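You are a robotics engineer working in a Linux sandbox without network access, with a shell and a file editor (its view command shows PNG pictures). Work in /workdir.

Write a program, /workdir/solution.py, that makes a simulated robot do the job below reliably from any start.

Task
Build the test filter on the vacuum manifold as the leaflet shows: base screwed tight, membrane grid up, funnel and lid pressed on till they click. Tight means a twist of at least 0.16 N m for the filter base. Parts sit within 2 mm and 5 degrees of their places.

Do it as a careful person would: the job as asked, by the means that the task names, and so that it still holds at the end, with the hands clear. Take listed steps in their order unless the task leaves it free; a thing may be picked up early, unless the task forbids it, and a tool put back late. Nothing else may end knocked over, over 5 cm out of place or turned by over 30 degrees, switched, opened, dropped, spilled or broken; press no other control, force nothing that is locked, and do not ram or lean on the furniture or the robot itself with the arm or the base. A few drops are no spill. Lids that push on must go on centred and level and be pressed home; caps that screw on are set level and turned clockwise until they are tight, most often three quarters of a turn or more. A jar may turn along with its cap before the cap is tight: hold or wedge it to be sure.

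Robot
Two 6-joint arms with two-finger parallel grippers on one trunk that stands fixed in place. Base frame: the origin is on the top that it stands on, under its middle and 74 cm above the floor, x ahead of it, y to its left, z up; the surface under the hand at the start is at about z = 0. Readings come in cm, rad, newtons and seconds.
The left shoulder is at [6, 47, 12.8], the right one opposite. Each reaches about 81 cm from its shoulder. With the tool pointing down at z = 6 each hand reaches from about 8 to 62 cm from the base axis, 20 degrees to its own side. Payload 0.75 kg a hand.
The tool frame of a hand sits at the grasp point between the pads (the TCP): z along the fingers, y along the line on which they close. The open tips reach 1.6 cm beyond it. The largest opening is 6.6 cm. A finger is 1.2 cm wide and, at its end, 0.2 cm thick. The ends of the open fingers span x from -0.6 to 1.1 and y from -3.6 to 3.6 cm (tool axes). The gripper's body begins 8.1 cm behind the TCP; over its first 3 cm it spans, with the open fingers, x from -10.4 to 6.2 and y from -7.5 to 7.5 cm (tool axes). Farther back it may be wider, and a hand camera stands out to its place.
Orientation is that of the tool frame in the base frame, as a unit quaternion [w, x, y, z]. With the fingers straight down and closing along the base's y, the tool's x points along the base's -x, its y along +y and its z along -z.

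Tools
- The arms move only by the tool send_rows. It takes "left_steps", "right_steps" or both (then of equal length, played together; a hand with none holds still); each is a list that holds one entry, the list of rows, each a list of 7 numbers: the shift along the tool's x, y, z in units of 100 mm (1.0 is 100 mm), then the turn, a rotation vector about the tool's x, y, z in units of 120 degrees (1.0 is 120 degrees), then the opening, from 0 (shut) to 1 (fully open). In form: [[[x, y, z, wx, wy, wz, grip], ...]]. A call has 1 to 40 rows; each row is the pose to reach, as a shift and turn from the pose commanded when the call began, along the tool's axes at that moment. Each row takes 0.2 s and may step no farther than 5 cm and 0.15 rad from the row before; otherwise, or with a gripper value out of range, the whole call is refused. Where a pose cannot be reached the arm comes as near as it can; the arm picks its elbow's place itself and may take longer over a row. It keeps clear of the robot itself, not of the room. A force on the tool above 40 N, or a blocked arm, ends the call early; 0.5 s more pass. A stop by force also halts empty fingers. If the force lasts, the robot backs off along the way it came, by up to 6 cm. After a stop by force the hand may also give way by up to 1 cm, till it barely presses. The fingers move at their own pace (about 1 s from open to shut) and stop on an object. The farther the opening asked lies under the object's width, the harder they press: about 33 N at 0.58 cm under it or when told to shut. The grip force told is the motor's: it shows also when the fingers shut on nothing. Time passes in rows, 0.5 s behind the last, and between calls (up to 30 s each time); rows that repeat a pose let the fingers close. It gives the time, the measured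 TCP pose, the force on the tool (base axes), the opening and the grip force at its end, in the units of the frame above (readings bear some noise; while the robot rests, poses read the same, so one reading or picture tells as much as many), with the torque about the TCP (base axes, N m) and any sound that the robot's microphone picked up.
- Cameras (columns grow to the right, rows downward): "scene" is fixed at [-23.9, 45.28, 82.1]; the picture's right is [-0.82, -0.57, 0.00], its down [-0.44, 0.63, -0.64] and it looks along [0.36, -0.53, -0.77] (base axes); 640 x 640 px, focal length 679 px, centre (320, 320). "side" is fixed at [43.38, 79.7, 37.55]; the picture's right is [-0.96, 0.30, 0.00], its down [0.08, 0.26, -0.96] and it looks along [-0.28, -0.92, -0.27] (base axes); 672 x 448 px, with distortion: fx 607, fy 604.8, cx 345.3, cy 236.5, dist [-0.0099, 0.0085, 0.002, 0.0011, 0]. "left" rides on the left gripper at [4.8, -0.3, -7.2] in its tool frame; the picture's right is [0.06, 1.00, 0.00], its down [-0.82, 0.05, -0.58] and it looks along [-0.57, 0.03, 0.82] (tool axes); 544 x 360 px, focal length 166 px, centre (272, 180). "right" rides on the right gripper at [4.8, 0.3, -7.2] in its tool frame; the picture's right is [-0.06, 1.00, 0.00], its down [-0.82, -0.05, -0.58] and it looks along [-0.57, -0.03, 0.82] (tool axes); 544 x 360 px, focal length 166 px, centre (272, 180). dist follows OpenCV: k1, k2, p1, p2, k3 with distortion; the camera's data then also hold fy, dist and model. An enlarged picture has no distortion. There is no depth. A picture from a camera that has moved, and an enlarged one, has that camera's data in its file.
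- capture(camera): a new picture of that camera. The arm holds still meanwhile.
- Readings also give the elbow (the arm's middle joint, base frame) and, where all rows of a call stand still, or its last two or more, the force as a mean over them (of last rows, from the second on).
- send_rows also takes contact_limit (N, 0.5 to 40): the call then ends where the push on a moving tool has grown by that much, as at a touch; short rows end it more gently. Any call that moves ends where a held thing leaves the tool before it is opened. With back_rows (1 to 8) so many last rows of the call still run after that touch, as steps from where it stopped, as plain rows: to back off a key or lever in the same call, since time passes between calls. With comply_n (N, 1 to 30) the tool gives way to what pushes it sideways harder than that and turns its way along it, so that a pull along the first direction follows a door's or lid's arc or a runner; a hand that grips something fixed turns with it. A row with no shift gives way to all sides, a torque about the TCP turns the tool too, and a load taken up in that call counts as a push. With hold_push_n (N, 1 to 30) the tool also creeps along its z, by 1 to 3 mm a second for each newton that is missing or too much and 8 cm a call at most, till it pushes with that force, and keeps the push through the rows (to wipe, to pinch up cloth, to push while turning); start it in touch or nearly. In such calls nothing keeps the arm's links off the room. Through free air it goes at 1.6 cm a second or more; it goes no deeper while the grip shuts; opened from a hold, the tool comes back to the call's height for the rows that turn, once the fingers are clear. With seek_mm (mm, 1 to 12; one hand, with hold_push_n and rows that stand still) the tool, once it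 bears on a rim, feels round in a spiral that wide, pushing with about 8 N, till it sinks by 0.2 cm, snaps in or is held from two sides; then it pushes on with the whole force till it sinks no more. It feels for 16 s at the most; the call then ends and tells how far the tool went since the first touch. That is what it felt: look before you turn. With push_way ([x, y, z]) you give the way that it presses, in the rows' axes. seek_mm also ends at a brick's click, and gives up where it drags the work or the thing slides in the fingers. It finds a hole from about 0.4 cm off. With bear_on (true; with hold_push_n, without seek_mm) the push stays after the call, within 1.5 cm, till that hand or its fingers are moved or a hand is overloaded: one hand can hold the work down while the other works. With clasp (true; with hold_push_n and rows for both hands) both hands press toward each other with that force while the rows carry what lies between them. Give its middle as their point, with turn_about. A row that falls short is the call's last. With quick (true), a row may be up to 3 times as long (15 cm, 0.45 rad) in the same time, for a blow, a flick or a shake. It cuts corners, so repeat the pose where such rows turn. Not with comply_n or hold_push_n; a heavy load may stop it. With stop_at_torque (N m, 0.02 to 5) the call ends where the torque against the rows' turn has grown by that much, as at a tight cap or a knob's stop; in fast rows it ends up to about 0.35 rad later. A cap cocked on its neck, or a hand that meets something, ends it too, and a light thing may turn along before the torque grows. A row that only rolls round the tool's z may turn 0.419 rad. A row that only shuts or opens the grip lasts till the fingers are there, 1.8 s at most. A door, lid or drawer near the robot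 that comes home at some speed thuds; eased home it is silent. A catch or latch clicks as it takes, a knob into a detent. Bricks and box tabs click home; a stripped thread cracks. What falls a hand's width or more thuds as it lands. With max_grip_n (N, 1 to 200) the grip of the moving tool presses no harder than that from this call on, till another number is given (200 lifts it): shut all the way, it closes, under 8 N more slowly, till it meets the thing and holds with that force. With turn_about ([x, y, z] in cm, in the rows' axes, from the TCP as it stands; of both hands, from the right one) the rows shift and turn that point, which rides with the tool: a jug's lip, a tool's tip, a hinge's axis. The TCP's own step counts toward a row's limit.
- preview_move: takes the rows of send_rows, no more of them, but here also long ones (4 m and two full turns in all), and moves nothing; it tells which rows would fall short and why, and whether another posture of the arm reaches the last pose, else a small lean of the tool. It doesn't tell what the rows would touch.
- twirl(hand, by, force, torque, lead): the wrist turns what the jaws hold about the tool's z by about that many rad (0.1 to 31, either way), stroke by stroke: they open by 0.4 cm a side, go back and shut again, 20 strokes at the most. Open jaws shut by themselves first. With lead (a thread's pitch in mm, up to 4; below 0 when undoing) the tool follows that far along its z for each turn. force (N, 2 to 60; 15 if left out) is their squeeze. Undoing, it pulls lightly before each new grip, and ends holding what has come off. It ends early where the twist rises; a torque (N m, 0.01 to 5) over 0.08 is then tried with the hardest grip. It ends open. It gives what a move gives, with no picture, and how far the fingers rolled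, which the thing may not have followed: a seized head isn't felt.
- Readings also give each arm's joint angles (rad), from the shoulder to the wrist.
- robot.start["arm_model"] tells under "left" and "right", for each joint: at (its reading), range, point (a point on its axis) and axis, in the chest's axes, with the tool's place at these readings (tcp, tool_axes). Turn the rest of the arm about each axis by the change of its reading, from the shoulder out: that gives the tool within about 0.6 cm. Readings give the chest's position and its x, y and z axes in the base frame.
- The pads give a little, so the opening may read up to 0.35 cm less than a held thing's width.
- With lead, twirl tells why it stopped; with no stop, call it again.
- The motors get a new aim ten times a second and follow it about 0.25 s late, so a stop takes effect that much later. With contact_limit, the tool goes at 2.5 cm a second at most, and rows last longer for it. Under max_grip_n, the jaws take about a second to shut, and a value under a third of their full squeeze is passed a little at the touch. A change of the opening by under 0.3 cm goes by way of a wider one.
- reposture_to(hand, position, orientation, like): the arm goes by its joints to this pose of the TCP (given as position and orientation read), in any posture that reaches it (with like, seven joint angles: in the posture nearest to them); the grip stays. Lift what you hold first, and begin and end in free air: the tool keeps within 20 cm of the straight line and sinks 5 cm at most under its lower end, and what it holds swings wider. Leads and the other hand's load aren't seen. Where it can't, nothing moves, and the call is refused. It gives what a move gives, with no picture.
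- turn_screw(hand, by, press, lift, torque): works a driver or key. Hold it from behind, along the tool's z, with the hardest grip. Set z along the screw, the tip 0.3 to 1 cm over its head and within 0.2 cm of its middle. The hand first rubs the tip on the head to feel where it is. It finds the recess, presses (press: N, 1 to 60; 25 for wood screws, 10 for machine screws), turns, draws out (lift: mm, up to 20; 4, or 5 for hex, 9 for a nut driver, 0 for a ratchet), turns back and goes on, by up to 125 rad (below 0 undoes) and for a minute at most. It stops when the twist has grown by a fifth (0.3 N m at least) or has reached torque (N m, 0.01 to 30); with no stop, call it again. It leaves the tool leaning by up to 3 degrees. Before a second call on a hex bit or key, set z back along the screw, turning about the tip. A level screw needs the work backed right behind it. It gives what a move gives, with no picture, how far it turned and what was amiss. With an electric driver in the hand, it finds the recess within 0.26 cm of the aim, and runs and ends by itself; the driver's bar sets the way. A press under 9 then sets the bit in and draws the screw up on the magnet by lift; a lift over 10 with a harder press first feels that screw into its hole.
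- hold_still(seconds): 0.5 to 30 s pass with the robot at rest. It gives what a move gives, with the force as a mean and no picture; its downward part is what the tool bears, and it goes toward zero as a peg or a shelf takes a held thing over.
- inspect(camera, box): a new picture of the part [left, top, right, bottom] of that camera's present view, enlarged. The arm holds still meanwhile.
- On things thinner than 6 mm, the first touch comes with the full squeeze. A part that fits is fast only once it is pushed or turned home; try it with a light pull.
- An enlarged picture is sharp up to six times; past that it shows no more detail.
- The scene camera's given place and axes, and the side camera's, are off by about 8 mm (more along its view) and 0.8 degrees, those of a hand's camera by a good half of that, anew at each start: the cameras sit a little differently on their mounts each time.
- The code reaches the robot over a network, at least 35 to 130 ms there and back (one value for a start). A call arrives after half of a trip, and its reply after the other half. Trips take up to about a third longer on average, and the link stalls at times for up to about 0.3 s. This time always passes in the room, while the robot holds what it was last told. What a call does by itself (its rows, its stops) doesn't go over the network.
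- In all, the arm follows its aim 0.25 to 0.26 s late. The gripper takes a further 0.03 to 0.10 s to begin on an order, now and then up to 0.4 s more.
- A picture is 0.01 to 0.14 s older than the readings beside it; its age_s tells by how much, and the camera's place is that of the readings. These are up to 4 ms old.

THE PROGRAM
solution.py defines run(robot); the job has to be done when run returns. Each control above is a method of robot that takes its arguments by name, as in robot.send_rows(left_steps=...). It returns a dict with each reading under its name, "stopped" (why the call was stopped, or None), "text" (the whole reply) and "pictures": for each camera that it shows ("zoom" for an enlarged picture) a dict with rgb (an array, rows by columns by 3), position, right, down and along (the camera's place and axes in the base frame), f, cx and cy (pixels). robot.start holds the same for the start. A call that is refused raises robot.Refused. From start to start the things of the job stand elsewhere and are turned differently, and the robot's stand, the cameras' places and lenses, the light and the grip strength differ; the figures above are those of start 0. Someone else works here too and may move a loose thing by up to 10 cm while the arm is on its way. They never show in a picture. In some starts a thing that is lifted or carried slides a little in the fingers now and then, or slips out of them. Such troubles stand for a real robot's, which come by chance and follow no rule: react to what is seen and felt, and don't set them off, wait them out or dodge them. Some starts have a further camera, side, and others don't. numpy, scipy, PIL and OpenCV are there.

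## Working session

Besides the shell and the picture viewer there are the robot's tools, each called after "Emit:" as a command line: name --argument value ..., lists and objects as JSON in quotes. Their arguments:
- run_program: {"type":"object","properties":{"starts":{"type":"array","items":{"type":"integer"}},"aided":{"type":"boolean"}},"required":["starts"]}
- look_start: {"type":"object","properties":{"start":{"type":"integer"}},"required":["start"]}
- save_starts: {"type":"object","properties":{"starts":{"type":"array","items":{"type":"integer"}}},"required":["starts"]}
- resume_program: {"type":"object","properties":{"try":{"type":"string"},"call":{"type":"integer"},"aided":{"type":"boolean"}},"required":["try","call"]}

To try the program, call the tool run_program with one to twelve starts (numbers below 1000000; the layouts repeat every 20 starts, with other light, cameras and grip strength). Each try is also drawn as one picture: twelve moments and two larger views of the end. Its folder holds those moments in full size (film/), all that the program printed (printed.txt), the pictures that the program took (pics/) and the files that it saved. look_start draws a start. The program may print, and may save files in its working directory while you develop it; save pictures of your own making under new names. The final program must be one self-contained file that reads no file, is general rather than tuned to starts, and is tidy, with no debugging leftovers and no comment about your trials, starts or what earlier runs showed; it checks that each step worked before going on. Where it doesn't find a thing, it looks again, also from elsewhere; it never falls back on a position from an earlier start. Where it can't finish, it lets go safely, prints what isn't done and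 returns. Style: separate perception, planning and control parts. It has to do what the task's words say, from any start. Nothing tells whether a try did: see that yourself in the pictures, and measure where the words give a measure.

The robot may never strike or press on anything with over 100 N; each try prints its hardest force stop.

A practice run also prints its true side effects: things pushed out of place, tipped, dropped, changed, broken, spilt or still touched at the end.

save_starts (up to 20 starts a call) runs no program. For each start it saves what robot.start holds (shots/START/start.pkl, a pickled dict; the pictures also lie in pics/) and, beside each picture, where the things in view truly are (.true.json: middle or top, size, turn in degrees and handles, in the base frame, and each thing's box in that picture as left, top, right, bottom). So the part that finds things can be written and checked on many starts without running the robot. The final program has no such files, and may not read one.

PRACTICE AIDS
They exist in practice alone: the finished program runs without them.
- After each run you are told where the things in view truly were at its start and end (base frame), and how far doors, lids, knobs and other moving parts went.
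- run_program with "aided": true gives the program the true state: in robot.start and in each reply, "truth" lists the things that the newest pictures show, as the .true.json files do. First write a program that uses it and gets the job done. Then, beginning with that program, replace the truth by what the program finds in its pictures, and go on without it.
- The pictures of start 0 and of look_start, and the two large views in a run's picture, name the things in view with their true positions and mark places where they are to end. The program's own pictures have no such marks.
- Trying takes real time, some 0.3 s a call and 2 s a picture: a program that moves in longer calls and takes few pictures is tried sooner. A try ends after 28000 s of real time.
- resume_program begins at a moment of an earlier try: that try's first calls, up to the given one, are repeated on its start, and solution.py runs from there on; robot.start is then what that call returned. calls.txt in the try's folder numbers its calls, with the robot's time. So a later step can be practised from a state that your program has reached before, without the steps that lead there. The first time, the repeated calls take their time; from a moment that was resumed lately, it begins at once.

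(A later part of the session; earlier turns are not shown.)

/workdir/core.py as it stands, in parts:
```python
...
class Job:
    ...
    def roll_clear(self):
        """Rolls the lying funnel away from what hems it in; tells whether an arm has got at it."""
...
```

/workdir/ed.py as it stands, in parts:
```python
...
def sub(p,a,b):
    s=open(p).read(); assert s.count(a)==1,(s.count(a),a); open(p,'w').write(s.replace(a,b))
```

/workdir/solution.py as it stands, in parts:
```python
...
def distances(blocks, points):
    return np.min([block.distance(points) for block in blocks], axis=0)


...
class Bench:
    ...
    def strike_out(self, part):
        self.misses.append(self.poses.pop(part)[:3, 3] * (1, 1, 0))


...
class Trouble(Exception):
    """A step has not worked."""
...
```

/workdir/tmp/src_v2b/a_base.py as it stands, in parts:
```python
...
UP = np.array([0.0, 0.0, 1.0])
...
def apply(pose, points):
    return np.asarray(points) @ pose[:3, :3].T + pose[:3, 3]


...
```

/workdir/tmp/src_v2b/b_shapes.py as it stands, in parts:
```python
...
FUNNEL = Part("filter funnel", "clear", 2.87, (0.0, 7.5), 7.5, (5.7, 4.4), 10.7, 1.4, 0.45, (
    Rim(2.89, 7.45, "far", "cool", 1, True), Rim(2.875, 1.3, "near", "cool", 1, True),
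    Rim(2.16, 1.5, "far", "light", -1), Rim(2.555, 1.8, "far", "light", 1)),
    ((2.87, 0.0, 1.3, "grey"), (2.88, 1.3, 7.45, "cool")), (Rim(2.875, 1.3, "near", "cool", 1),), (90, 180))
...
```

```bash
cd /workdir && diff -r tmp/src_v3 src | head -400
```

```text
diff -r tmp/src_v3/e_plan.py src/e_plan.py
10d9
< BANK = 0.26                             # how far the tool may be turned about the axis of a part that lies
142,144c141,143
< def tool_pose(pose, yaw, hold, bank=0.0):
<     """The tool's pose that has this hold on a round part at that pose, as near to a heading and a bank as can be."""
<     ahead = np.cross(turn(UP * yaw) @ (0, np.cos(bank), np.sin(bank)), pose[:3, 2])
---
> def tool_pose(pose, yaw, hold):
>     """The tool's pose, as near to a heading as can be, that has this hold on a round part at that pose."""
>     ahead = np.cross(turn(UP * yaw)[:, 1], pose[:3, 2])
160c159
<     """Stances (heading, hold, bank) on a part at that pose, the best first: clear of all else, upright, untried."""
---
>     """(heading, hold) for the tool on a part at that pose, the best first: clear of all else, upright, untried."""
162d160
<     banks = (0, BANK, -BANK) if abs(pose[2, 2]) < 0.3 else (0,)
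166,167c164,165
<         for hold, bank in product(holds, banks):
<             tool = tool_pose(pose, ahead + roll, hold, bank)
---
>         for hold in holds:
>             tool = tool_pose(pose, ahead + roll, hold)
172c170
<                 choices.append((cost + 2 * alike + 8 * abs(bank), ahead + roll, hold, bank))
---
>                 choices.append((cost + 2 * alike, ahead + roll, hold))
191a190,214
> 
> 
> def room_beside(pose, blocks):
>     """How much room there is round a funnel that lies at that pose."""
>     return distances(blocks, apply(pose, np.linspace(0, FUNNEL.height, 3)[:, None] * UP) * (1, 1, 0)).min() - FUNNEL.radius
> 
> 
> def hemmed_in(part, pose, blocks):
>     """Whether this is a funnel on its side that has rolled up to something."""
>     return part is FUNNEL and abs(pose[2, 2]) < 0.3 and room_beside(pose, blocks) < 5
> 
> 
> def rolling_strokes(pose, yaw, blocks):
>     """Paths on which the shut fingertips ride on a lying funnel and roll it toward more room, the longest first.
> 
>     The tool heads as near to yaw as can be, and leans away from what the funnel lies against.
>     """
>     across = np.cross(UP, pose[:3, 2])
>     ahead = max((across, -across), key=lambda way: room_beside(make_pose(5 * way) @ pose, blocks))
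>     heading = np.arctan2(ahead[1], ahead[0])
>     middle = upright(apply(pose, UP * FUNNEL.height / 2), heading)
>     tool = make_pose(rotation=turn((0, 0.4, 0))) @ pointing_down(UP * TIP, np.pi * (np.cos(heading - yaw) < 0))
>     strokes = [[middle @ make_pose(FUNNEL.radius * np.array([angle - first + np.sin(angle), 0, np.cos(angle)])) @ tool
>                 for angle in np.linspace(first, 0.5, 12)] for first in (-0.5, -0.3, -0.1, 0.1)]
>     return [stroke for stroke in strokes if clearances(blocks, stroke, gripper_points(OPENING)).min() > 0.3]
diff -r tmp/src_v3/f_arm.py src/f_arm.py
168,170c168,171
<     def push(self, force, **options):
<         """Bears straight down with that force."""
<         self.send([self.pose] * 7, self.pose, hold_push_n=force, push_way=(-self.pose[2, :3]).tolist(), **options)
---
>     def push(self, force, path=None, **options):
>         """Bears straight down with that force: on the spot, or along a path that begins where the tool is."""
>         path = path or [self.pose] * 7
>         self.send(path, path[0], hold_push_n=force, push_way=(-self.pose[2, :3]).tolist(), **options)
198a200,203
> 
>     def looks_down(self, pose):
>         """Whether the camera has a useful view of the bench with the tool in that pose."""
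>         return (pose @ self.camera)[2, 2] < -0.25
diff -r tmp/src_v3/g_job.py src/g_job.py
179c179
<     def grasp(self, arm, part, pose, *stance):
---
>     def grasp(self, arm, part, pose, yaw, hold):
184c184
<             return tool_pose(pose, *stance)
---
>             return tool_pose(pose, yaw, hold)
186c186
<         goal = tool_pose(pose, *stance)
---
>         goal = tool_pose(pose, yaw, hold)
207c207
<                 stance = self.go_over(arm, part, before, stances)
---
>                 stance = self.go_over(arm, part, before, [s for s in stances if arm.looks_down(tool_pose(before, *s))])
210a211
>                     bench.tried.append(tool_pose(before, *stance))
217,218c218,242
<         bench.strike_out(part)
<         raise Trouble("neither arm gets at it")
---
>         return None
> 
>     def roll_clear(self):
>         """Rolls the lying funnel away from what hems it in; tells whether an arm has got at it."""
>         bench, before, blocks = self.bench, self.bench.poses[FUNNEL], self.bench.blocks(FUNNEL)
>         arm = self.arms["left" if before[1, 3] > 0 else "right"]
>         self.clear_away(arm)
>         strokes = rolling_strokes(before, bearing(arm.hand, before[:3, 3]), blocks)
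>         route = strokes and self.find_route(arm, raised(strokes[0][-1], 5))
>         if not route:
>             return False
>         arm.follow(route)
>         for count in range(3):
>             arm.grip(OPENING)
>             in_place = self.survey(arm, FUNNEL) and aside(before, bench.poses[FUNNEL]) < 4.5
>             strokes = rolling_strokes(bench.poses[FUNNEL], yaw_of(arm.pose), blocks) if in_place else []
>             stroke = next((s for s in strokes if not arm.preview([raised(s[0], 3), raised(s[0], -0.5)])), None)
>             if stroke is None:
>                 return count > 0
>             arm.grip(0)
>             arm.follow([raised(stroke[0], 3)], 1.0)
>             arm.settle(raised(stroke[0], 0.2), 0.15, 0.2)
>             arm.push(2, stroke[:1] * 4 + stroke)
>             arm.follow([raised(arm.pose, 5)], 1.0)
>         return True
226c250,257
<         arm, stance = self.approach(part)
---
>         hemmed = hemmed_in(part, bench.poses[part], bench.blocks(part))
>         found = not (hemmed and bench.tried) and self.approach(part)
>         if not found:
>             bench.tried = []
>             if not (hemmed and self.roll_clear()):
>                 bench.strike_out(part)
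>             raise Trouble("neither arm gets at it")
>         arm, stance = found
```

```bash
cd /workdir && cat src/g_job.py
```

```text
# ======================================================================================
# Control: the job
# ======================================================================================

LOOKOUTS = (((22, 32), 45), ((24, 20), -140), ((20, 12), 100), ((26, 26), -40))    # place and roll (degrees)
TIGHT = 0.22                # N m
SWING = 1.35                # of the wrist to either side, when it turns the base
PUSHES = (4, 7, 10, 13, 16, 20, 25)
PUSHED_IN = (BASE, FUNNEL)  # the other parts sink into their seats by themselves
ATTEMPTS = 9


@dataclass
class Load:
    arm: Arm
    part: Part
    hold: np.ndarray
    resting: bool = True        # it would stay where it is if the fingers opened

    @property
    def pose(self):
        return self.arm.pose @ inverse(self.hold)


class Job:
    def __init__(self, robot):
        self.link = Link(robot)
        self.arms = {hand: Arm(self.link, hand) for hand in FEET}
        self.scene = Eye(self.link, "scene")
        self.builder = None                 # the arm nearer to the manifold
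        self.bench = Bench()
        self.load = None

    # ---- finding things ---------------------------------------------------------------

    def prepare(self):
        """Measures the hand cameras, and finds the manifold, the easel and the parts."""
        for arm in self.arms.values():
            arm.follow([make_pose((-4, 0, 4)) @ arm.pose])
            for share in (0.7, 0.55, 0.85, 1.0):
                arm.follow([pointing_down(arm.home[:3, 3] * (1, share, 1), 0)])
                if arm.calibrate():
                    break
            else:
                raise Trouble(f"the {arm.hand} camera does not show the fingertips")
            arm.follow([arm.home])
        bench, view = self.bench, self.scene.look()
        rough, easel = search_manifold(view), search_easel([self.scene.first, view])
        bench.easel = easel_blocks(easel)
        self.find_manifold(rough)
        # The hand measures better than the far camera, whose error is taken to be the same all over the bench.
        shift = make_pose((bench.site[:3, 3] - rough[:3, 3]) * (aside(bench.site, rough) < 12))
        self.scene.camera, bench.easel = shift @ self.scene.mount, easel_blocks(shift @ easel)
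        self.survey(self.builder)
        for part in PARTS:
            if part not in bench.poses:
                self.locate(part)

    def find_manifold(self, site):
        """Measures the manifold from right above it, with the arm that is to build on it."""
        for _ in range(4):
            self.builder = arm = self.arms["left" if site[1, 3] > 0 else "right"]
            self.clear_away(arm)
            self.travel(arm, pointing_down(site[:3, 3] + (1, 0, 21), 0))
            fit = arm.measure_manifold(search_manifold(arm.look()), [], 0.1, 2.0)
            expected, site = site, levelled(fit.pose, arm.pose[2, 3])
            if fit.support > 0.7 and aside(site, expected) < 3:
                self.bench.site, self.bench.manifold = site, fit.pose
                return
        raise Trouble("the manifold was not found")

    def survey(self, eye, sought=None):
        """Notes the loose parts that a camera shows; tells whether the one sought is among them."""
        bench, view, seen = self.bench, eye.look(), []
        spots, free = bench.open_spots(view.camera[:3, 3], eye.sight)
        for part in bench.loose:
            floor, count = (0.05, 6) if part is sought else (0.2, 1)
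            for spot in search_part(view, part, spots, free, floor)[:count]:
                pose = eye.identify(part, spot, part is sought)
                if pose is not None:
                    bench.poses[part] = pose
                    seen.append(part)
                    break
        return sought in seen

    def locate(self, part):
        """Looks for a loose part from above; if its place is still not known, with each hand."""
        bench = self.bench
        self.survey(self.scene, part)
        if part not in bench.poses:
            self.clear_away()
            self.survey(self.scene, part)
        for (x, y), roll in LOOKOUTS:
            for hand, side in (("left", 1), ("right", -1)):
                if part not in bench.poses:
                    arm, place = self.arms[hand], np.array([x, side * y, 22.0])
                    self.clear_away(arm)
                    self.travel(arm, pointing_down(place, bearing(hand, place) - side * np.radians(roll)))
                    self.survey(arm, part)
        return part in bench.poses

    def measure_seat(self, part, search=0.6):
        """Measures the seat anew. A plate that is half hidden by the load tells little of its tilt."""
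        tilt = 0.01 * search if self.load else 0.04
        fit = self.builder.measure_manifold(self.bench.manifold, self.bench.built, tilt, search, self.load)
        if fit.support < 0.6:
            raise Trouble("the manifold is not seen clearly")
        self.bench.manifold = fit.pose
        return self.bench.seat(part)

    def measure_hold(self):
        """Measures how the carried part lies in the fingers now."""
        load = self.load
        fit = load.arm.measure_part(load.part, load.pose, 0.3, 0.03, 0.6)
        if fit.support < 0.4 or load.arm.width < load.part.grip[0] - 0.8:
            raise Trouble("it is not in the fingers as it was")
        load.hold = inverse(fit.pose) @ load.arm.pose
        return load.hold

    def find_on_stack(self, part):
        """The part's pose, if it lies on or about its seat."""
        arm = self.builder
        lookout = tool_pose(self.bench.seat(part), 0, raised(plain_hold(part), part.height - part.grip[1] + 2))
        if aside(arm.pose, lookout) > 1.5:
            self.clear_away(arm)
            self.travel(arm, lookout)
        elif abs(yaw_of(arm.pose)) > 0.1:
            arm.follow([halfway(arm.hand, arm.pose, lookout, lookout[:3, 3]), lookout])
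        seat = self.measure_seat(part, 1.2)
        for search in (1.2, 3.0):
            fit = arm.measure_part(part, seat, 0.7, 0.1, search)
            if fit.support > 0.5:
                return fit.pose
        return None

    # ---- moving about -----------------------------------------------------------------

    def find_route(self, arm, goal, onward=(), tries=8):
        points, lowest = gripper_points(arm.width), FUNNEL.height + TIP + 2
        blocks = self.bench.blocks(self.load and self.load.part)
        if self.load and self.load.arm is arm:
            points = np.vstack([points, apply(inverse(self.load.hold), part_body(self.load.part)[::3])])
            if all(part in self.bench.poses for part in self.bench.loose):
                lowest = points[:, 2].max() + 3
        for route in route_choices(arm.hand, arm.pose, goal, blocks, points, lowest)[:tries]:
            objection = arm.preview(route + list(onward))
            if not objection:
                return route
            if onward and "no clear posture" in objection:
                break
        return None

    def travel(self, arm, goal):
        route = self.find_route(arm, goal, tries=20)
        if route is None:
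            raise Trouble(f"the {arm.hand} arm has no clear route")
        arm.follow(route, 2.0 if self.load else 3.5)

    def clear_away(self, keep=None):
        for arm in self.arms.values():
            if arm is not keep and np.linalg.norm(offset(arm.pose, arm.home)[:3]) > 4:
                self.travel(arm, arm.home)

    def go_over(self, arm, part, pose, stances):
        """Brings the tool over a pose of a part, ready for the first of these stances that it can take; gives that."""
        self.clear_away(arm)
        for stance in stances:
            down = tool_pose(pose, *stance)
            clear = 1 if self.load else reach_down(part, pose, down) + 1
            height = min(clear + (2 if self.load else 5), headroom(arm.hand, down) + 1)
            route = height > clear and self.find_route(arm, raised(down, height), [down, raised(down, -1.5)])
            if route:
                arm.follow(route, 2.0 if self.load else 3.5)
                return stance
        return None

    # ---- picking up and putting down --------------------------------------------------

    def grasp(self, arm, part, pose, yaw, hold):
        """Comes down round a part that is in view, and grips it."""
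        def aim():
            nonlocal pose
            pose = arm.track(part, pose)
            return tool_pose(pose, yaw, hold)

        goal = tool_pose(pose, yaw, hold)
        clear = reach_down(part, pose, goal)
        if arm.pose[2, 3] - goal[2, 3] > clear + 3:
            arm.follow([over(goal, arm.pose, clear + 2)], 0.7)
        arm.guide(aim, (clear + 0.7, clear - 1.3, 0.0) if clear > 2 else (clear + 0.7, 0.0), 0.08)
        arm.grip(0)
        if abs(arm.width - part.grip[0] + 0.15) > 0.4:
            raise Trouble("the fingers have missed it")
        self.load = Load(arm, part, inverse(pose) @ arm.pose)

    def approach(self, part):
        """Brings an arm over a loose part, the building arm if it can; gives the arm and its stance."""
        bench, arms = self.bench, sorted(self.arms.values(), key=lambda arm: arm is not self.builder)
        for slants, arm in product(SLANTS, arms):
            holds = [plain_hold(part, np.radians(slant)) for slant in slants]
            for _ in range(4):
                before = bench.poses[part]
                if spare_reach(arm.hand, part, before[:3, 3]) < 0:
                    break
                arm.grip(part.grip[0] + 2.4)
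                stances = stance_choices(arm.hand, before, holds, bench.blocks(part), bench.tried)
                stance = self.go_over(arm, part, before, [s for s in stances if arm.looks_down(tool_pose(before, *s))])
                if stance is None:
                    break
                if not self.survey(arm, part):
                    bench.tried.append(tool_pose(before, *stance))
                    bench.strike_out(part)
                    raise Trouble("it is not where it was seen")
                down = tool_pose(bench.poses[part], *stance)
                if (aside(before, bench.poses[part]) < 2.5 and stance_room(down, bench.blocks(part)) > 0.3
                        and not arm.preview([down, raised(down, -1.5)])):
                    return arm, stance
        return None

    def roll_clear(self):
        """Rolls the lying funnel away from what hems it in; tells whether an arm has got at it."""
        bench, before, blocks = self.bench, self.bench.poses[FUNNEL], self.bench.blocks(FUNNEL)
        arm = self.arms["left" if before[1, 3] > 0 else "right"]
        self.clear_away(arm)
        strokes = rolling_strokes(before, bearing(arm.hand, before[:3, 3]), blocks)
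        route = strokes and self.find_route(arm, raised(strokes[0][-1], 5))
        if not route:
            return False
        arm.follow(route)
        for count in range(3):
            arm.grip(OPENING)
            in_place = self.survey(arm, FUNNEL) and aside(before, bench.poses[FUNNEL]) < 4.5
            strokes = rolling_strokes(bench.poses[FUNNEL], yaw_of(arm.pose), blocks) if in_place else []
            stroke = next((s for s in strokes if not arm.preview([raised(s[0], 3), raised(s[0], -0.5)])), None)
            if stroke is None:
                return count > 0
            arm.grip(0)
            arm.follow([raised(stroke[0], 3)], 1.0)
            arm.settle(raised(stroke[0], 0.2), 0.15, 0.2)
            arm.push(2, stroke[:1] * 4 + stroke)
            arm.follow([raised(arm.pose, 5)], 1.0)
        return True

    def pick_up(self, part):
        bench = self.bench
        if not self.locate(part):
            bench.misses = []
            bench.loose.remove(part)
            raise Trouble("it was not found on the bench")
        hemmed = hemmed_in(part, bench.poses[part], bench.blocks(part))
        found = not (hemmed and bench.tried) and self.approach(part)
        if not found:
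            bench.tried = []
            if not (hemmed and self.roll_clear()):
                bench.strike_out(part)
            raise Trouble("neither arm gets at it")
        arm, stance = found
        bench.tried.append(tool_pose(bench.poses[part], *stance))
        self.grasp(arm, part, bench.poses[part], *stance)
        bench.loose.remove(part)
        del bench.poses[part]
        bench.misses, bench.tried = [], []
        self.lift(2)
        self.measure_hold()

    def lift(self, height):
        self.load.resting = False
        self.load.arm.settle(raised(self.load.arm.pose, height), 0.3, 0.5, 0.8)

    def release(self):
        """Opens the fingers and draws them straight up, clear of the part."""
        load, arm, self.load = self.load, self.load.arm, None
        clear = arm.pose[2, 3] + reach_down(load.part, load.pose, arm.pose) + 1.5
        arm.grip(load.part.grip[0] + 2.4)       # a hand that has been pressing sinks as it opens
        arm.settle(raised(arm.pose, clear - arm.pose[2, 3]), 0.2, 0.6)

    def put_down(self):
        """Stands the carried part on a free spot that the building arm reaches."""
        arm, part, bench = self.load.arm, self.load.part, self.bench
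        spots = free_spots(part, {arm.hand, self.builder.hand}, bench.blocks(part))
        spots.sort(key=lambda spot: sum(np.linalg.norm(spot - stop) < 2.5 for stop in bench.stops))
        for spot in spots[:40:4]:
            stances = put_down_choices(arm.hand, upright(spot), part, self.load.hold, bench.blocks(part))
            stance = self.go_over(arm, part, upright(spot), stances)
            if stance:
                break
        else:
            raise Trouble("there is no room to put it down")
        down = tool_pose(upright(spot), *stance)
        bench.stops.append(spot)
        arm.settle(raised(down, 1.2), 0.3, 0.3, 0.8)
        arm.settle(raised(down, -1.5), 0.3, 0.1, 0.3, 1.1)
        if arm.pose[2, 3] - down[2, 3] > 1.5:
            self.lift(2)
            raise Trouble("something is in the way")
        arm.ease_off()
        bench.loose.append(part)
        bench.poses[part] = self.load.pose
        self.release()

    def let_go(self):
        if self.load and self.load.resting:
            self.release()
        elif self.load:
            self.put_down()

    # ---- building ---------------------------------------------------------------------

    def take(self, part):
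        """Gets a good hold on the part with the building arm, wherever it is."""
        for _ in range(4):
            if not self.load and part not in self.bench.loose:
                pose = self.find_on_stack(part)
                if pose is not None:
                    return self.grasp(self.builder, part, pose, 0, plain_hold(part))
                self.bench.loose.append(part)
            if not self.load:
                self.pick_up(part)
            if self.load.arm is self.builder and lean(self.load.hold) < 0.07:
                return
            self.let_go()
        raise Trouble("the building arm gets no level hold on it")

    def misfit(self):
        """The carried part's pose, as seen from its seat."""
        self.measure_hold()
        return inverse(self.measure_seat(self.load.part)) @ self.load.pose

    def has_entered(self):
        misfit = self.misfit()
        return np.hypot(*misfit[:2, 3]) < 0.7 and misfit[2, 3] < self.load.part.entry - 0.55

    def set_on(self):
        """Lowers the carried part, centred and level, into its seat."""
        load, arm, part = self.load, self.load.arm, self.load.part

        def aim():
            # Low over the base, the disc's mirroring side cannot be told from the recess.
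            if part is not DISC or load.pose[2, 3] > self.bench.seat(part)[2, 3] + 1.0:
                self.measure_hold()
            return tool_pose(self.measure_seat(part) @ make_pose(UP * part.entry), 0, load.hold)

        if aside(load.pose, self.bench.seat(part)) > 1.5:
            self.lift(0)
            self.clear_away(arm)
            self.travel(arm, tool_pose(self.bench.seat(part) @ make_pose(UP * (part.entry + 3)), 0, load.hold))
            self.measure_seat(part, 2.0)
        elif part in PUSHED_IN and self.has_entered():
            return
        else:
            self.lift(1.5)
        goal = arm.guide(aim, (1.0, 0.25), 0.05)
        arm.settle(raised(goal, -part.lead), 0.13 if part in PUSHED_IN else 0.08, 0.12, 0.2, 0.9)
        if part in PUSHED_IN:
            arm.push(3)
            if not self.has_entered():
                arm.push(4, seek_mm=3)
                if not self.has_entered():
                    raise Trouble("it has not entered its seat")
        elif aside(arm.pose, aim()) > 0.25:
            raise Trouble("it has strayed from its seat")
        load.resting = True

    def regrip(self, yaw):
        """Takes a new grip on the base at this heading. The open fingers pass round it with little to spare."""
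        load, arm = self.load, self.builder
        arm.grip(OPENING)
        for _ in range(5):
            pose = make_pose(arm.track(BASE, load.pose)[:3, 3], self.bench.manifold[:3, :3])
            arm.settle(tool_pose(pose, yaw_of(arm.pose), plain_hold(BASE)), 0.12, 0.3)
            load.hold = inverse(pose) @ arm.pose
            if abs(yaw_of(arm.pose) - yaw) < 0.25:
                break
            arm.roll(yaw_of(arm.pose) - yaw, 0.2, stop_at_torque=TIGHT)
        arm.grip(0)
        if arm.width < BASE.grip[0] - 0.8:
            raise Trouble("it is not in the fingers as it was")

    def stroke(self, way):
        """Turns the base clockwise (1) or back (-1) with a new grip; tells how far it has gone."""
        arm = self.builder
        self.regrip(way * SWING)
        start = yaw_of(arm.pose)
        arm.roll(2 * way * SWING, 0.07, stop_at_torque=TIGHT if way > 0 else 3 * TIGHT)
        return abs(yaw_of(arm.pose) - start)

    def screw_tight(self):
        """Screws the base down till a new stroke is stopped at once; takes it off again if it has jammed."""
        self.builder.roll(SWING, 0.07, stop_at_torque=TIGHT)
        for strokes in range(1, 17):
            if self.stroke(1) < 0.4:
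                break
        else:
            self.regrip(0)
            raise Trouble("it does not get tight")
        self.regrip(0)
        if self.misfit()[2, 3] > 0.35:
            for _ in range(strokes):
                self.stroke(-1)
            self.regrip(0)
            self.lift(1.5)
            raise Trouble("it has jammed on its thread")

    def press_funnel(self, snaps):
        """Presses the gripped funnel harder and harder, till so many snap fits are fast."""
        for force in PUSHES:
            if self.link.snaps < snaps:
                self.builder.push(force)
        # A click that comes while a picture is taken is not heard.
        if self.link.snaps < snaps and self.misfit()[2, 3] < 0.11:
            self.link.snaps = snaps

    def press_lid(self):
        """Presses on the lid's knob with the shut fingers, till it clicks."""
        arm, pose, clicks = self.builder, self.check_place(LID, 0.45), self.link.clicks
        arm.grip(0)
        arm.settle(tool_pose(pose, 0, pointing_down((0.1, 0, LID.height + TIP + 0.8), 0)), 0.1, 0.25)
        swung = 0.0
        while self.link.clicks == clicks and arm.force[2] < 25 and swung < 0.2:
            arm.swing(0.014)
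            swung += 0.014
        arm.swing(-swung - 0.08)
        arm.grip(OPENING)

    def refasten_funnel(self):
        """Grips the funnel under the lid and presses it home again."""
        arm, pose = self.builder, self.check_place(LID, 0.45)
        yaw, snaps = bearing(arm.hand, pose[:3, 3]), self.link.snaps
        arm.grip(OPENING)
        arm.follow([pointing_down(arm.pose[:3, 3], yaw)])
        self.grasp(arm, CAPPED, arm.measure_part(LID, pose, 0.7, 0.1, 1.2).pose, yaw, plain_hold(CAPPED))
        self.press_funnel(snaps + 1)
        self.release()

    def close_lid(self, lid):
        """Presses the lid on. That may tear the funnel loose, which is heard as a pop."""
        self.let_go()
        for press, snaps in ((self.refasten_funnel, 1), (self.press_lid, 2), (self.refasten_funnel, 2)):
            if self.link.snaps < snaps:
                press()
        self.check_place(lid)
        if self.link.snaps < 2:
            raise Trouble("it has not clicked")

    def check_place(self, part, proud=0.2):
        """Looks that the part sits centred and level, and at most so far proud of its seat; gives its pose."""
        pose = self.find_on_stack(part)
        if pose is None:
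            raise Trouble("it is not on its seat")
        misfit = inverse(self.bench.seat(part)) @ pose
        if np.hypot(*misfit[:2, 3]) > 0.22 or not -0.3 < misfit[2, 3] < proud or tilt_of(misfit) > 0.085:
            raise Trouble("it does not sit right")
        return pose

    def install(self, part):
        self.take(part)
        self.set_on()
        if part is BASE:
            self.screw_tight()
        elif part is FUNNEL:
            self.press_funnel(1)
        self.release()
        self.check_place(part, 0.45 if part is LID else 0.2)
        if part is FUNNEL and self.link.snaps < 1:
            raise Trouble("it has not clicked")

    def recover(self, part):
        """After a step has failed: notes a lost part, and draws empty fingers back from the bench."""
        if self.load:
            arm = self.load.arm
            arm.grip(0)
            if arm.width > part.grip[0] - 0.8:
                return
            self.load = None
            if aside(arm.pose, self.bench.manifold) > 6:
                self.bench.loose.append(part)
        for arm in self.arms.values():
            if arm.opening < 0.5 or arm.pose[2, 3] < 12:
                arm.grip(OPENING)
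                arm.settle(raised(arm.pose, 3), 0.3, 0.6)
                arm.follow([raised(arm.pose, 3)])
                self.survey(arm, part)

    def persist(self, step, part):
        """Tries a step till it has worked; every third time it begins with empty hands."""
        for attempt in range(ATTEMPTS):
            try:
                if attempt % 3 == 0:
                    self.let_go()
                return step(part)
            except Trouble as trouble:
                print(f"{part.name}: {trouble}")
                self.recover(part)
        raise Trouble(f"the {part.name} could not be fitted")

    def build(self):
        self.prepare()
        for part in PARTS:
            self.persist(self.install, part)
            if part is LID:
                self.persist(self.close_lid, part)
            self.bench.built.append(part)
            self.bench.stops = []

    def finish(self):
        """Lets go of what is carried, and parks both arms."""
        self.let_go()
        self.clear_away()


def run(robot):
    job = Job(robot)
    for stage in (job.build, job.finish):
        try:
            stage()
        except Trouble as trouble:
            print(f"Stopped: {trouble}.")
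    missing = [part.name for part in PARTS if part not in job.bench.built]
    print(f"Not done: {', '.join(missing)}." if missing else "The filter is built.")
```

```bash
cd /workdir && cat src/e_plan.py; cat ed.py
```

```text
# ======================================================================================
# Planning: clear grasps and routes
# ======================================================================================

FEET = {"left": np.array([6.0, 47.0, 0.0]), "right": np.array([6.0, -47.0, 0.0])}    # of the arms
SHOULDER = 12.8                         # its height
REACH = 59.0                            # from the shoulder to the wrist, with a little to spare
WRIST = 20.0                            # how far it is behind the TCP
MAX_LEAN = 1.0                          # of the tool near the bench
RIGHTING = -50                          # the slant, in degrees, of a hold that can stand a lying part up
SLANTS = ((0, 10, -10, 20, -20, -32), (RIGHTING, 90, -90, -140))    # of holds: gentle, and for fallen parts


@dataclass
class Block:
    """An obstacle on the bench: an upright box with rounded corners, or with no sides a cylinder."""
    pose: np.ndarray
    radius: float
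    top: float
    half: tuple = (0.0, 0.0)

    def distance(self, points):
        flat = apply(inverse(self.pose), points)[..., :2]
        side = np.linalg.norm(np.maximum(abs(flat) - self.half, 0), axis=-1) - self.radius
        above = points[..., 2] - self.top
        return np.hypot(np.maximum(side, 0), np.maximum(above, 0)) + np.minimum(np.maximum(side, above), 0)


def robot_blocks():
    pole = [Block(upright((x, 0, 0)), radius, top)
            for x, radius, top in ((0, 4.6, 4.5), (0, 3.3, 9), (-2, 2, 16), (-5, 2, 26), (-8, 2, 60))]
    return pole + [Block(upright(foot), 9.0, 2.0) for foot in FEET.values()]


def manifold_blocks(pose, built):
    return [Block(pose, 0, PLATE[2], PLATE[:2]), Block(pose, 1.7, 5.8, (8.5, 0)),
            Block(pose, 3.0 if built else 1.5, stack_top(built))]


def part_block(part, pose):
    body = apply(pose, part_body(part))
    middle = body.mean(0) * (1, 1, 0)
    return Block(upright(middle), np.hypot(*(body - middle)[:, :2].T).max(), body[:, 2].max())


def easel_blocks(pose):
    """The leaning leaflet as a flight of steps, and the wall behind it."""
    depth, width, top = EASEL
    steps = [Block(pose @ upright((depth * rise, 0, 0)), 0, top * (rise + 1 / 16), (depth * (1 - rise), width))
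             for rise in np.arange(8) / 8]
    return steps + [Block(pose @ upright((depth + 15, 0, 0)), 0, 100, (10, 60))]


def gripper_points(opening):
    """Points on the outside of the gripper, in the tool frame."""
    fingers = [(0.2 + x * (0.6 + 0.2 * back), side * (opening / 2 + 0.2 + 0.3 * back), TIP - back)
               for back in (0, 2, 4, 6, 8) for x in (-1, 1) for side in (-1, 1)]
    rail = [(x, y, z) for x in (-3, 0, 3) for y in np.linspace(-7.5, 7.5, 7) for z in (-8.1, -12)]
    mounts = ((4, -6.5), (6.2, -6.5), (6.2, -11), (-6, -9), (-10.4, -10), (-14, -12), (-14, -17))
    return np.array(fingers + rail + [(x, y, z) for x, z in mounts for y in (-2.5, 0, 2.5)])


def distances(blocks, points):
    return np.min([block.distance(points) for block in blocks], axis=0)


def clearances(blocks, poses, points):
    """For each pose of the tool, how near these points of it come to any block."""
    return distances(blocks, np.array([apply(pose, points) for pose in poses])).min(-1)


def raised(pose, height):
    return make_pose(UP * height) @ pose


def over(goal, pose, gap):
    """The tool's pose at a gap above a goal, for a tool that comes straight down from this pose.

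    The arm misreads its tilt, so what stands upright seems to lean: the tool keeps to the place
    where the goal's axis passes its present height.
    """
    height = pose[2, 3] - goal[2, 3]
    return make_pose(UP * gap + height * (goal[:3, 2] / goal[2, 2] - UP) * (lean(goal) < 0.12)) @ goal


def blend(start, end, share):
    step = share * offset(start, end)
    return make_pose(start[:3, 3] + step[:3], turn(step[3:]) @ start[:3, :3])


def fill_in(poses, stride, swing=0.12):
    """The poses along straight legs through these, at most a stride and a swing apart."""
    path = []
    for start, end in zip(poses, poses[1:]):
        leg = offset(start, end)
        count = int(max(np.linalg.norm(leg[:3]) / stride, np.linalg.norm(leg[3:]) / swing)) + 1
        path += [blend(start, end, (k + 1) / count) for k in range(count)]
    return path


def bearing(hand, position):
    """The heading from the arm's foot to a place."""
    return np.arctan2(*(position - FEET[hand])[1::-1])


def headroom(hand, pose):
    """How much higher the arm can hold the tool than in this pose."""
    wrist = apply(pose, -UP * WRIST) - FEET[hand]
    return np.sqrt(max(REACH ** 2 - wrist[0] ** 2 - wrist[1] ** 2, 0)) + SHOULDER - wrist[2]


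def spare_reach(hand, part, places):
    """How much farther from the arm a part could lie, and the fingers still get over it."""
    farthest = np.sqrt(REACH ** 2 - (part.height + 3 + WRIST - SHOULDER) ** 2)
    return farthest - np.linalg.norm((places - FEET[hand])[..., :2], axis=-1)


def wrist_roll(hand, pose):
    return (yaw_of(pose) - bearing(hand, pose[:3, 3]) + np.pi) % (2 * np.pi) - np.pi


def halfway(hand, start, goal, place):
    """The tool over a place, with its wrist rolled half of the way: the short way round may be barred."""
    return pointing_down(place, bearing(hand, place) + (wrist_roll(hand, start) + wrist_roll(hand, goal)) / 2)


def plain_hold(part, slant=0.0):
    """A hold is the tool's pose in the frame of the part. This one leans about the line of closing."""
    beyond = min(part.height - part.grip[1], 2 * TIP) / 2       # from the middle of the contact to the fingertips
    balance = max(part.grip[1] - 2, 0) * (1 - np.cos(slant))    # a tall part that lies is held nearer to its middle
    contact = pointing_down(UP * (part.grip[1] + beyond + 0.4 * abs(np.sin(slant)) - balance), 0)
    forward = beyond * (1 - abs(slant) / np.pi) - TIP
    return contact @ make_pose(rotation=turn((0, slant, 0))) @ make_pose(UP * forward)


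def squared(hold):
    """The same hold on a round part, closing along the part's y axis."""
    return upright((0, 0, 0), -yaw_of(hold)) @ hold


def tool_pose(pose, yaw, hold):
    """The tool's pose, as near to a heading as can be, that has this hold on a round part at that pose."""
    ahead = np.cross(turn(UP * yaw)[:, 1], pose[:3, 2])
    ahead /= np.linalg.norm(ahead)
    return make_pose(pose[:3, 3], np.column_stack([ahead, np.cross(pose[:3, 2], ahead), pose[:3, 2]])) @ squared(hold)


def reach_down(part, pose, tool):
    """How far the fingertips are below the top of a part."""
    return apply(pose, part_body(part))[:, 2].max() - apply(tool, UP * TIP)[2]


def stance_room(pose, blocks):
    """How much room the open gripper has on its way down to a pose."""
    return clearances(blocks, [raised(pose, height) for height in (0, 4, 8)], gripper_points(OPENING)).min()


def stance_choices(hand, pose, holds, blocks, tried=(), best_roll=0.0):
    """(heading, hold) for the tool on a part at that pose, the best first: clear of all else, upright, untried."""
    ahead, body, choices = bearing(hand, pose[:3, 3]), gripper_points(OPENING)[20:], []
    for roll in np.radians(np.arange(-165, 166, 15)):
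        if abs(turn(UP * (ahead + roll))[:, 1] @ pose[:3, 2]) > 0.14:
            continue
        for hold in holds:
            tool = tool_pose(pose, ahead + roll, hold)
            room = stance_room(tool, blocks)
            if room > 0.3 and lean(tool) < MAX_LEAN and apply(tool, body)[:, 2].min() > 1.2:
                alike = sum(np.linalg.norm(offset(tool, other) * (0.1, 0.1, 0.1, 1, 1, 1)) < 0.4 for other in tried)
                cost = 3 / min(room, 5.0) + 12 * max(lean(hold), lean(tool)) + 0.5 * abs(abs(roll) - best_roll)
                choices.append((cost + 2 * alike, ahead + roll, hold))
    return [choice[1:] for choice in sorted(choices, key=lambda choice: choice[0])]


def can_stand_up(hand, part, pose, blocks):
    """Whether the arm gets such a hold on a lying part that it can then stand it up."""
    stances = stance_choices(hand, pose, [plain_hold(part, np.radians(RIGHTING))], blocks)
    return any(headroom(hand, tool_pose(pose, *stance)) > 3 for stance in stances)


def put_down_choices(hand, spot, part, hold, blocks):
    """Stances that put a carried part on a spot: upright if the tool can lean so far, else on its side.

    It is then laid across the arm, where the wrist can lean toward either end of it.
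    """
    if lean(hold) < MAX_LEAN:
        return stance_choices(hand, spot, [hold], blocks)
    laying = min((lying(part, way * np.radians(88)) @ squared(hold) for way in (1, -1)), key=lean)
    stances = stance_choices(hand, spot, [laying], blocks, best_roll=1.4)
    return sorted(stances, key=lambda s: not can_stand_up(hand, part, tool_pose(spot, *s) @ inverse(hold), blocks))


def room_beside(pose, blocks):
    """How much room there is round a funnel that lies at that pose."""
    return distances(blocks, apply(pose, np.linspace(0, FUNNEL.height, 3)[:, None] * UP) * (1, 1, 0)).min() - FUNNEL.radius


def hemmed_in(part, pose, blocks):
    """Whether this is a funnel on its side that has rolled up to something."""
    return part is FUNNEL and abs(pose[2, 2]) < 0.3 and room_beside(pose, blocks) < 5


def rolling_strokes(pose, yaw, blocks):
    """Paths on which the shut fingertips ride on a lying funnel and roll it toward more room, the longest first.

    The tool heads as near to yaw as can be, and leans away from what the funnel lies against.
    """
    across = np.cross(UP, pose[:3, 2])
    ahead = max((across, -across), key=lambda way: room_beside(make_pose(5 * way) @ pose, blocks))
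    heading = np.arctan2(ahead[1], ahead[0])
    middle = upright(apply(pose, UP * FUNNEL.height / 2), heading)
    tool = make_pose(rotation=turn((0, 0.4, 0))) @ pointing_down(UP * TIP, np.pi * (np.cos(heading - yaw) < 0))
    strokes = [[middle @ make_pose(FUNNEL.radius * np.array([angle - first + np.sin(angle), 0, np.cos(angle)])) @ tool
                for angle in np.linspace(first, 0.5, 12)] for first in (-0.5, -0.3, -0.1, 0.1)]
    return [stroke for stroke in strokes if clearances(blocks, stroke, gripper_points(OPENING)).min() > 0.3]


def route_choices(hand, start, goal, blocks, points, lowest):
    """Clear routes, the best first: up, across by way of a corner, and down."""
    def at_height(pose, height):
        return raised(pose, max(min(height - pose[2, 3], headroom(hand, pose)), 0))

    middle = (start[:3, 3] + goal[:3, 3]) / 2
    corners = [middle] + [np.array([x, y, 0]) for x in (13, 20, 27) for y in (start[1, 3], middle[1], goal[1, 3])]
    needed, routes = min(1.5, clearances(blocks, [start, goal], points).min() - 0.3), []
    for height in np.unique(np.maximum([middle[2], 12, 16, 20, 24, 28], max(min(start[2, 3], goal[2, 3]), lowest))):
        for corner in corners:
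            between = at_height(halfway(hand, start, goal, corner * (1, 1, 0)), height)
            route = [start, at_height(start, height), between, at_height(goal, height), goal]
            room = clearances(blocks, fill_in(route, 2.0, 0.25), points)
            if room.min() > needed and between[2, 3] >= min(start[2, 3], goal[2, 3]) - 0.1:
                length = np.linalg.norm(np.diff([pose[:3, 3] for pose in route], axis=0), axis=1).sum()
                routes.append((length + 2 * np.maximum(4 - room, 0).sum(), route[1:]))
    return [route for _, route in sorted(routes, key=lambda entry: entry[0])]


def free_spots(part, hands, blocks):
    """Places on the bench with room around them that all these hands reach, the best first."""
    spots = grid((8, -30), (32, 30), 1.0).reshape(-1, 3)
    spare = np.min([spare_reach(hand, part, spots) for hand in hands], axis=0)
    low, high = (distances(blocks, spots + UP * height) for height in (0, part.grip[1] + 9))
    merit = np.min([low - part.radius, high - 5, spare], axis=0)
    order = np.argsort(0.02 * np.linalg.norm(spots - (18, 0, 0), axis=1) - np.minimum(merit, 10))
    return [spots[i] for i in order if low[i] > part.radius + 1.5 and spare[i] > 0.5]


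class Bench:
    """What is known of the things on the bench."""

    def __init__(self):
        self.site = None                    # where the manifold stands
        self.manifold = None                # its pose, as the building arm reads it
        self.built = []                     # the parts that are in place on it
        self.easel = []
        self.loose = list(PARTS)            # the parts that lie on the bench
        self.poses = {}                     # how they were last seen
        self.misses = []                    # spots where a close look has not found the part that is sought
        self.stops = []                     # spots where it has been put down before
        self.tried = []                     # poses of the tool in which it has not been got hold of

    def blocks(self, without=None):
        stacked = [part for part in PARTS if part not in self.loose and part is not without]
        stack = [] if self.site is None else manifold_blocks(self.site, stacked)
        parts = [part_block(part, pose) for part, pose in self.poses.items() if part is not without]
        return robot_blocks() + stack + self.easel + parts

    def seat(self, part):
        return self.manifold @ make_pose(UP * part.seat)

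    def open_spots(self, eye, sight):
        """A grid over the bench, and where on it a loose part may lie within sight of an eye."""
        spots = grid((-8, -50), (50, 50), 0.35)
        blocks = robot_blocks() + [Block(upright(spot), 2.0, 1.0) for spot in self.misses]
        return spots, ((distances(blocks, spots) > 0) & (distances(self.easel, spots + UP * 3) > -1.5)
                       & (np.linalg.norm((spots - eye)[..., :2], axis=-1) < sight * eye[2]))

    def strike_out(self, part):
        self.misses.append(self.poses.pop(part)[:3, 3] * (1, 1, 0))


A,B,C,D,E,F,G=['/workdir/src/'+n+'.py' for n in 'a_base b_shapes c_view d_fit e_plan f_arm g_job'.split()]
def sub(p,a,b):
    s=open(p).read(); assert s.count(a)==1,(s.count(a),a); open(p,'w').write(s.replace(a,b))
```

```bash
cd /workdir && python3 - <<'EOF'
from ed import *
sub(E, '''    return distances(blocks, apply(pose, np.linspace(0, FUNNEL.height, 3)[:, None] * UP) * (1, 1, 0)).min() - FUNNEL.radius
''', '''    axis = apply(pose, np.linspace(0, FUNNEL.height, 3)[:, None] * UP)
    return distances(blocks, axis * (1, 1, 0)).min() - FUNNEL.radius
''')
sub(G, '''            bench.tried = []
            if not (hemmed and self.roll_clear()):
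                bench.strike_out(part)
            raise Trouble("neither arm gets at it")
''', '''            bench.tried = []
            if hemmed and self.roll_clear():
                raise Trouble("it had to be rolled clear first")
            bench.strike_out(part)
            raise Trouble("neither arm gets at it")
''')
EOF
awk 'length>120 {print FILENAME": "FNR": "length}' src/*.py; ./mk.sh && cp solution.py final_v4.py && mkdir -p /tmp/sm && cd /tmp/sm && python3 -c "import runpy; runpy.run_path('/workdir/solution.py'); print('ok')"; cd /workdir; python3 -m pyflakes solution.py 2>&1 | head; wc -l solution.py; cat src/a_base.py src/b_shapes.py
```

```text
ok
python3.13: No module named pyflakes
1634 solution.py
"""Builds the test filter on the vacuum manifold.

The parts are found in the scene camera, then measured, held and guided with the hand
cameras: the outlines of the known shapes are fitted to enlarged pictures, so that the held
part and its seat are both known in the frame of the fingers, whatever the arm's own errors.

Lengths are in cm and angles in rad. A pose is a 4 x 4 matrix.
"""
import re
from dataclasses import dataclass, replace
from itertools import product

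import cv2
import numpy as np
from scipy.ndimage import gaussian_filter1d, maximum_filter
from scipy.spatial.transform import Rotation

# ======================================================================================
# Geometry
# ======================================================================================

UP = np.array([0.0, 0.0, 1.0])
FINGERS_DOWN = np.diag([-1.0, 1.0, -1.0])


def make_pose(position=(0, 0, 0), rotation=np.eye(3)):
    pose = np.eye(4)
    pose[:3, :3], pose[:3, 3] = rotation, position
    return pose


def inverse(pose):
    return make_pose(-pose[:3, :3].T @ pose[:3, 3], pose[:3, :3].T)


def apply(pose, points):
    return np.asarray(points) @ pose[:3, :3].T + pose[:3, 3]


def turn(vector):
    return Rotation.from_rotvec(vector).as_matrix()


def turn_vector(rotation):
    return Rotation.from_matrix(rotation).as_rotvec()


def turn_between(a, b):
    """The smallest rotation vector that takes the unit vector a to b."""
    normal = np.cross(a, b)
    size = np.linalg.norm(normal)
    return normal * np.arctan2(size, a @ b) / max(size, 1e-12)


def offset(start, end):
    """The shift and the rotation vector from one pose to another."""
    return np.r_[end[:3, 3] - start[:3, 3], turn_vector(end[:3, :3] @ start[:3, :3].T)]


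def upright(position, yaw=0.0):
    return make_pose(position, turn(UP * yaw))


def pointing_down(position, yaw):
    return make_pose(position, turn(UP * yaw) @ FINGERS_DOWN)


def levelled(pose, height):
    """Where a thing stands upright on the bench that seems to lean, as seen by a hand at that height.

    An arm misreads its tilt, so all that it sees is turned about the hand.
    """
    return upright((pose[:3, 3] + pose[:3, 2] * (height - pose[2, 3])) * (1, 1, 0), yaw_of(pose))


def yaw_of(pose):
    """The heading of a thing that stands upright or of a tool that points down."""
    return np.arctan2(-pose[0, 1], pose[1, 1])


def aside(pose, other):
    """How far apart two poses are, seen from above."""
    return np.hypot(*(pose[:2, 3] - other[:2, 3]))


def tilt_of(pose):
    """How far a thing is tipped from upright."""
    return np.arccos(np.clip(pose[2, 2], -1, 1))


def lean(pose):
    """How far the tool leans from pointing down."""
    return np.pi - tilt_of(pose)


def ramp(values, low, high):
    """0 at low, 1 at high, and level beyond both."""
    return np.clip((values - low) / (high - low), 0.0, 1.0)


# ======================================================================================
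# The things of the job
# ======================================================================================


@dataclass(frozen=True)
class Rim:
    """A circular edge of a round part, and how it shows in a picture."""
    radius: float
    height: float
    side: str          # the stretch that shows: "near", "far", or all of it from "under" the part
    channel: str       # the colour channel that steps across it
    inside: int        # +1 where that channel is higher inside the circle, else -1
    outline: bool = False


@dataclass(frozen=True)
class Part:
    name: str
    colour: str
    radius: float
    band: tuple        # the heights between which the part is that wide
    height: float
    grip: tuple        # its width where it is gripped, and the height of the fingertips there
    seat: float        # the height of its foot above the bench, once it is in place
    entry: float       # how far it sinks to there from where it first can touch
    lead: float        # how much of that way it is led, before it is let go or pushed
    rims: tuple        # what shows of it from above
    drums: tuple = ()  # its shape from any side, as cylinders: radius, from, to, colour channel
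    marks: tuple = ()  # rims that tell its ends apart from the side or from below
    lies: tuple = ()   # the tilts, in degrees, at which it comes to rest when it has fallen over


BASE = Part("filter base", "orange", 2.88, (2.1, 3.2), 3.6, (5.7, 1.05), 7.5, 1.45, 0.45, (
    Rim(2.91, 3.15, "far", "orange", 1, True), Rim(2.9, 2.14, "near", "orange", 1, True),
    Rim(2.46, 3.57, "far", "orange", 1, True), Rim(2.44, 3.6, "near", "light", 1),
    Rim(2.125, 3.43, "far", "light", -1)),
    ((1.8, 0.0, 2.14, "orange"), (2.9, 2.14, 3.15, "orange"), (2.46, 3.15, 3.57, "orange")),
    (Rim(0.95, 0.0, "under", "light", 1),), (65, 180))
DISC = Part("support disc", "steel", 2.1, (0.1, 0.9), 1.0, (4.2, 0.48), 10.72, 0.4, 0.25, (
    Rim(2.09, 0.9, "far", "dull", 1, True), Rim(2.09, 0.9, "near", "plain", 1, True)))
RING = Part("membrane ring", "green", 2.44, (0.0, 1.0), 1.0, (4.9, 0.3), 11.1, 0.65, 0.45, (
    Rim(2.425, 1.0, "far", "green", 1, True), Rim(2.425, 0.0, "near", "green", 1, True),
    Rim(2.13, 1.0, "near", "green", -1), Rim(2.13, 0.88, "far", "light", 1)))
FUNNEL = Part("filter funnel", "clear", 2.87, (0.0, 7.5), 7.5, (5.7, 4.4), 10.7, 1.4, 0.45, (
    Rim(2.89, 7.45, "far", "cool", 1, True), Rim(2.875, 1.3, "near", "cool", 1, True),
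    Rim(2.16, 1.5, "far", "light", -1), Rim(2.555, 1.8, "far", "light", 1)),
    ((2.87, 0.0, 1.3, "grey"), (2.88, 1.3, 7.45, "cool")), (Rim(2.875, 1.3, "near", "cool", 1),), (90, 180))
LID = Part("vented lid", "blue", 2.95, (0.7, 1.05), 2.6, (1.8, 1.55), 17.55, 0.7, 0.3, (
    Rim(2.9, 1.0, "far", "blue", 1, True), Rim(2.9, 0.7, "near", "blue", 1, True),
    Rim(0.9, 2.45, "far", "blue", -1), Rim(0.9, 1.1, "near", "blue", -1)))
PARTS = (BASE, DISC, RING, FUNNEL, LID)
CAPPED = replace(LID, grip=(FUNNEL.grip[0], FUNNEL.seat + FUNNEL.grip[1] - LID.seat))   # held by the funnel under it

PLATE = np.array([8.44, 4.96, 0.8])     # the manifold's plate: half length, half width, top
NIPPLE = 9.0                            # the top of its nipple
TAB = np.array([10.75, 1.2, 0.2])       # the lugs at its ends
EASEL = np.array([9.65, 21.0, 26.5])    # the leaflet's easel: half depth, half width, top


# One finger in the tool frame, with y counted from its pad: the corners of its tip's outline
# as the hand camera sees it, and its whole body.
FINGERTIP = np.array([(1.24, 0.86, -0.9), (0.62, 0.14, 1.6), (0.62, 0, 1.6), (-0.38, 0, 1.6), (-0.78, 0, -0.9)])
FINGER = np.vstack([FINGERTIP, [(2.25, 1.9, -4.5), (-1.75, 0, -4.5), (1.95, 0, -4.5), (-1.75, 1.9, -4.5)]])

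OPENING = 6.6                           # of the open fingers
TIP = 1.6                               # how far they reach beyond the TCP


def stack_top(built):
    return built[-1].seat + built[-1].height if built else NIPPLE
```

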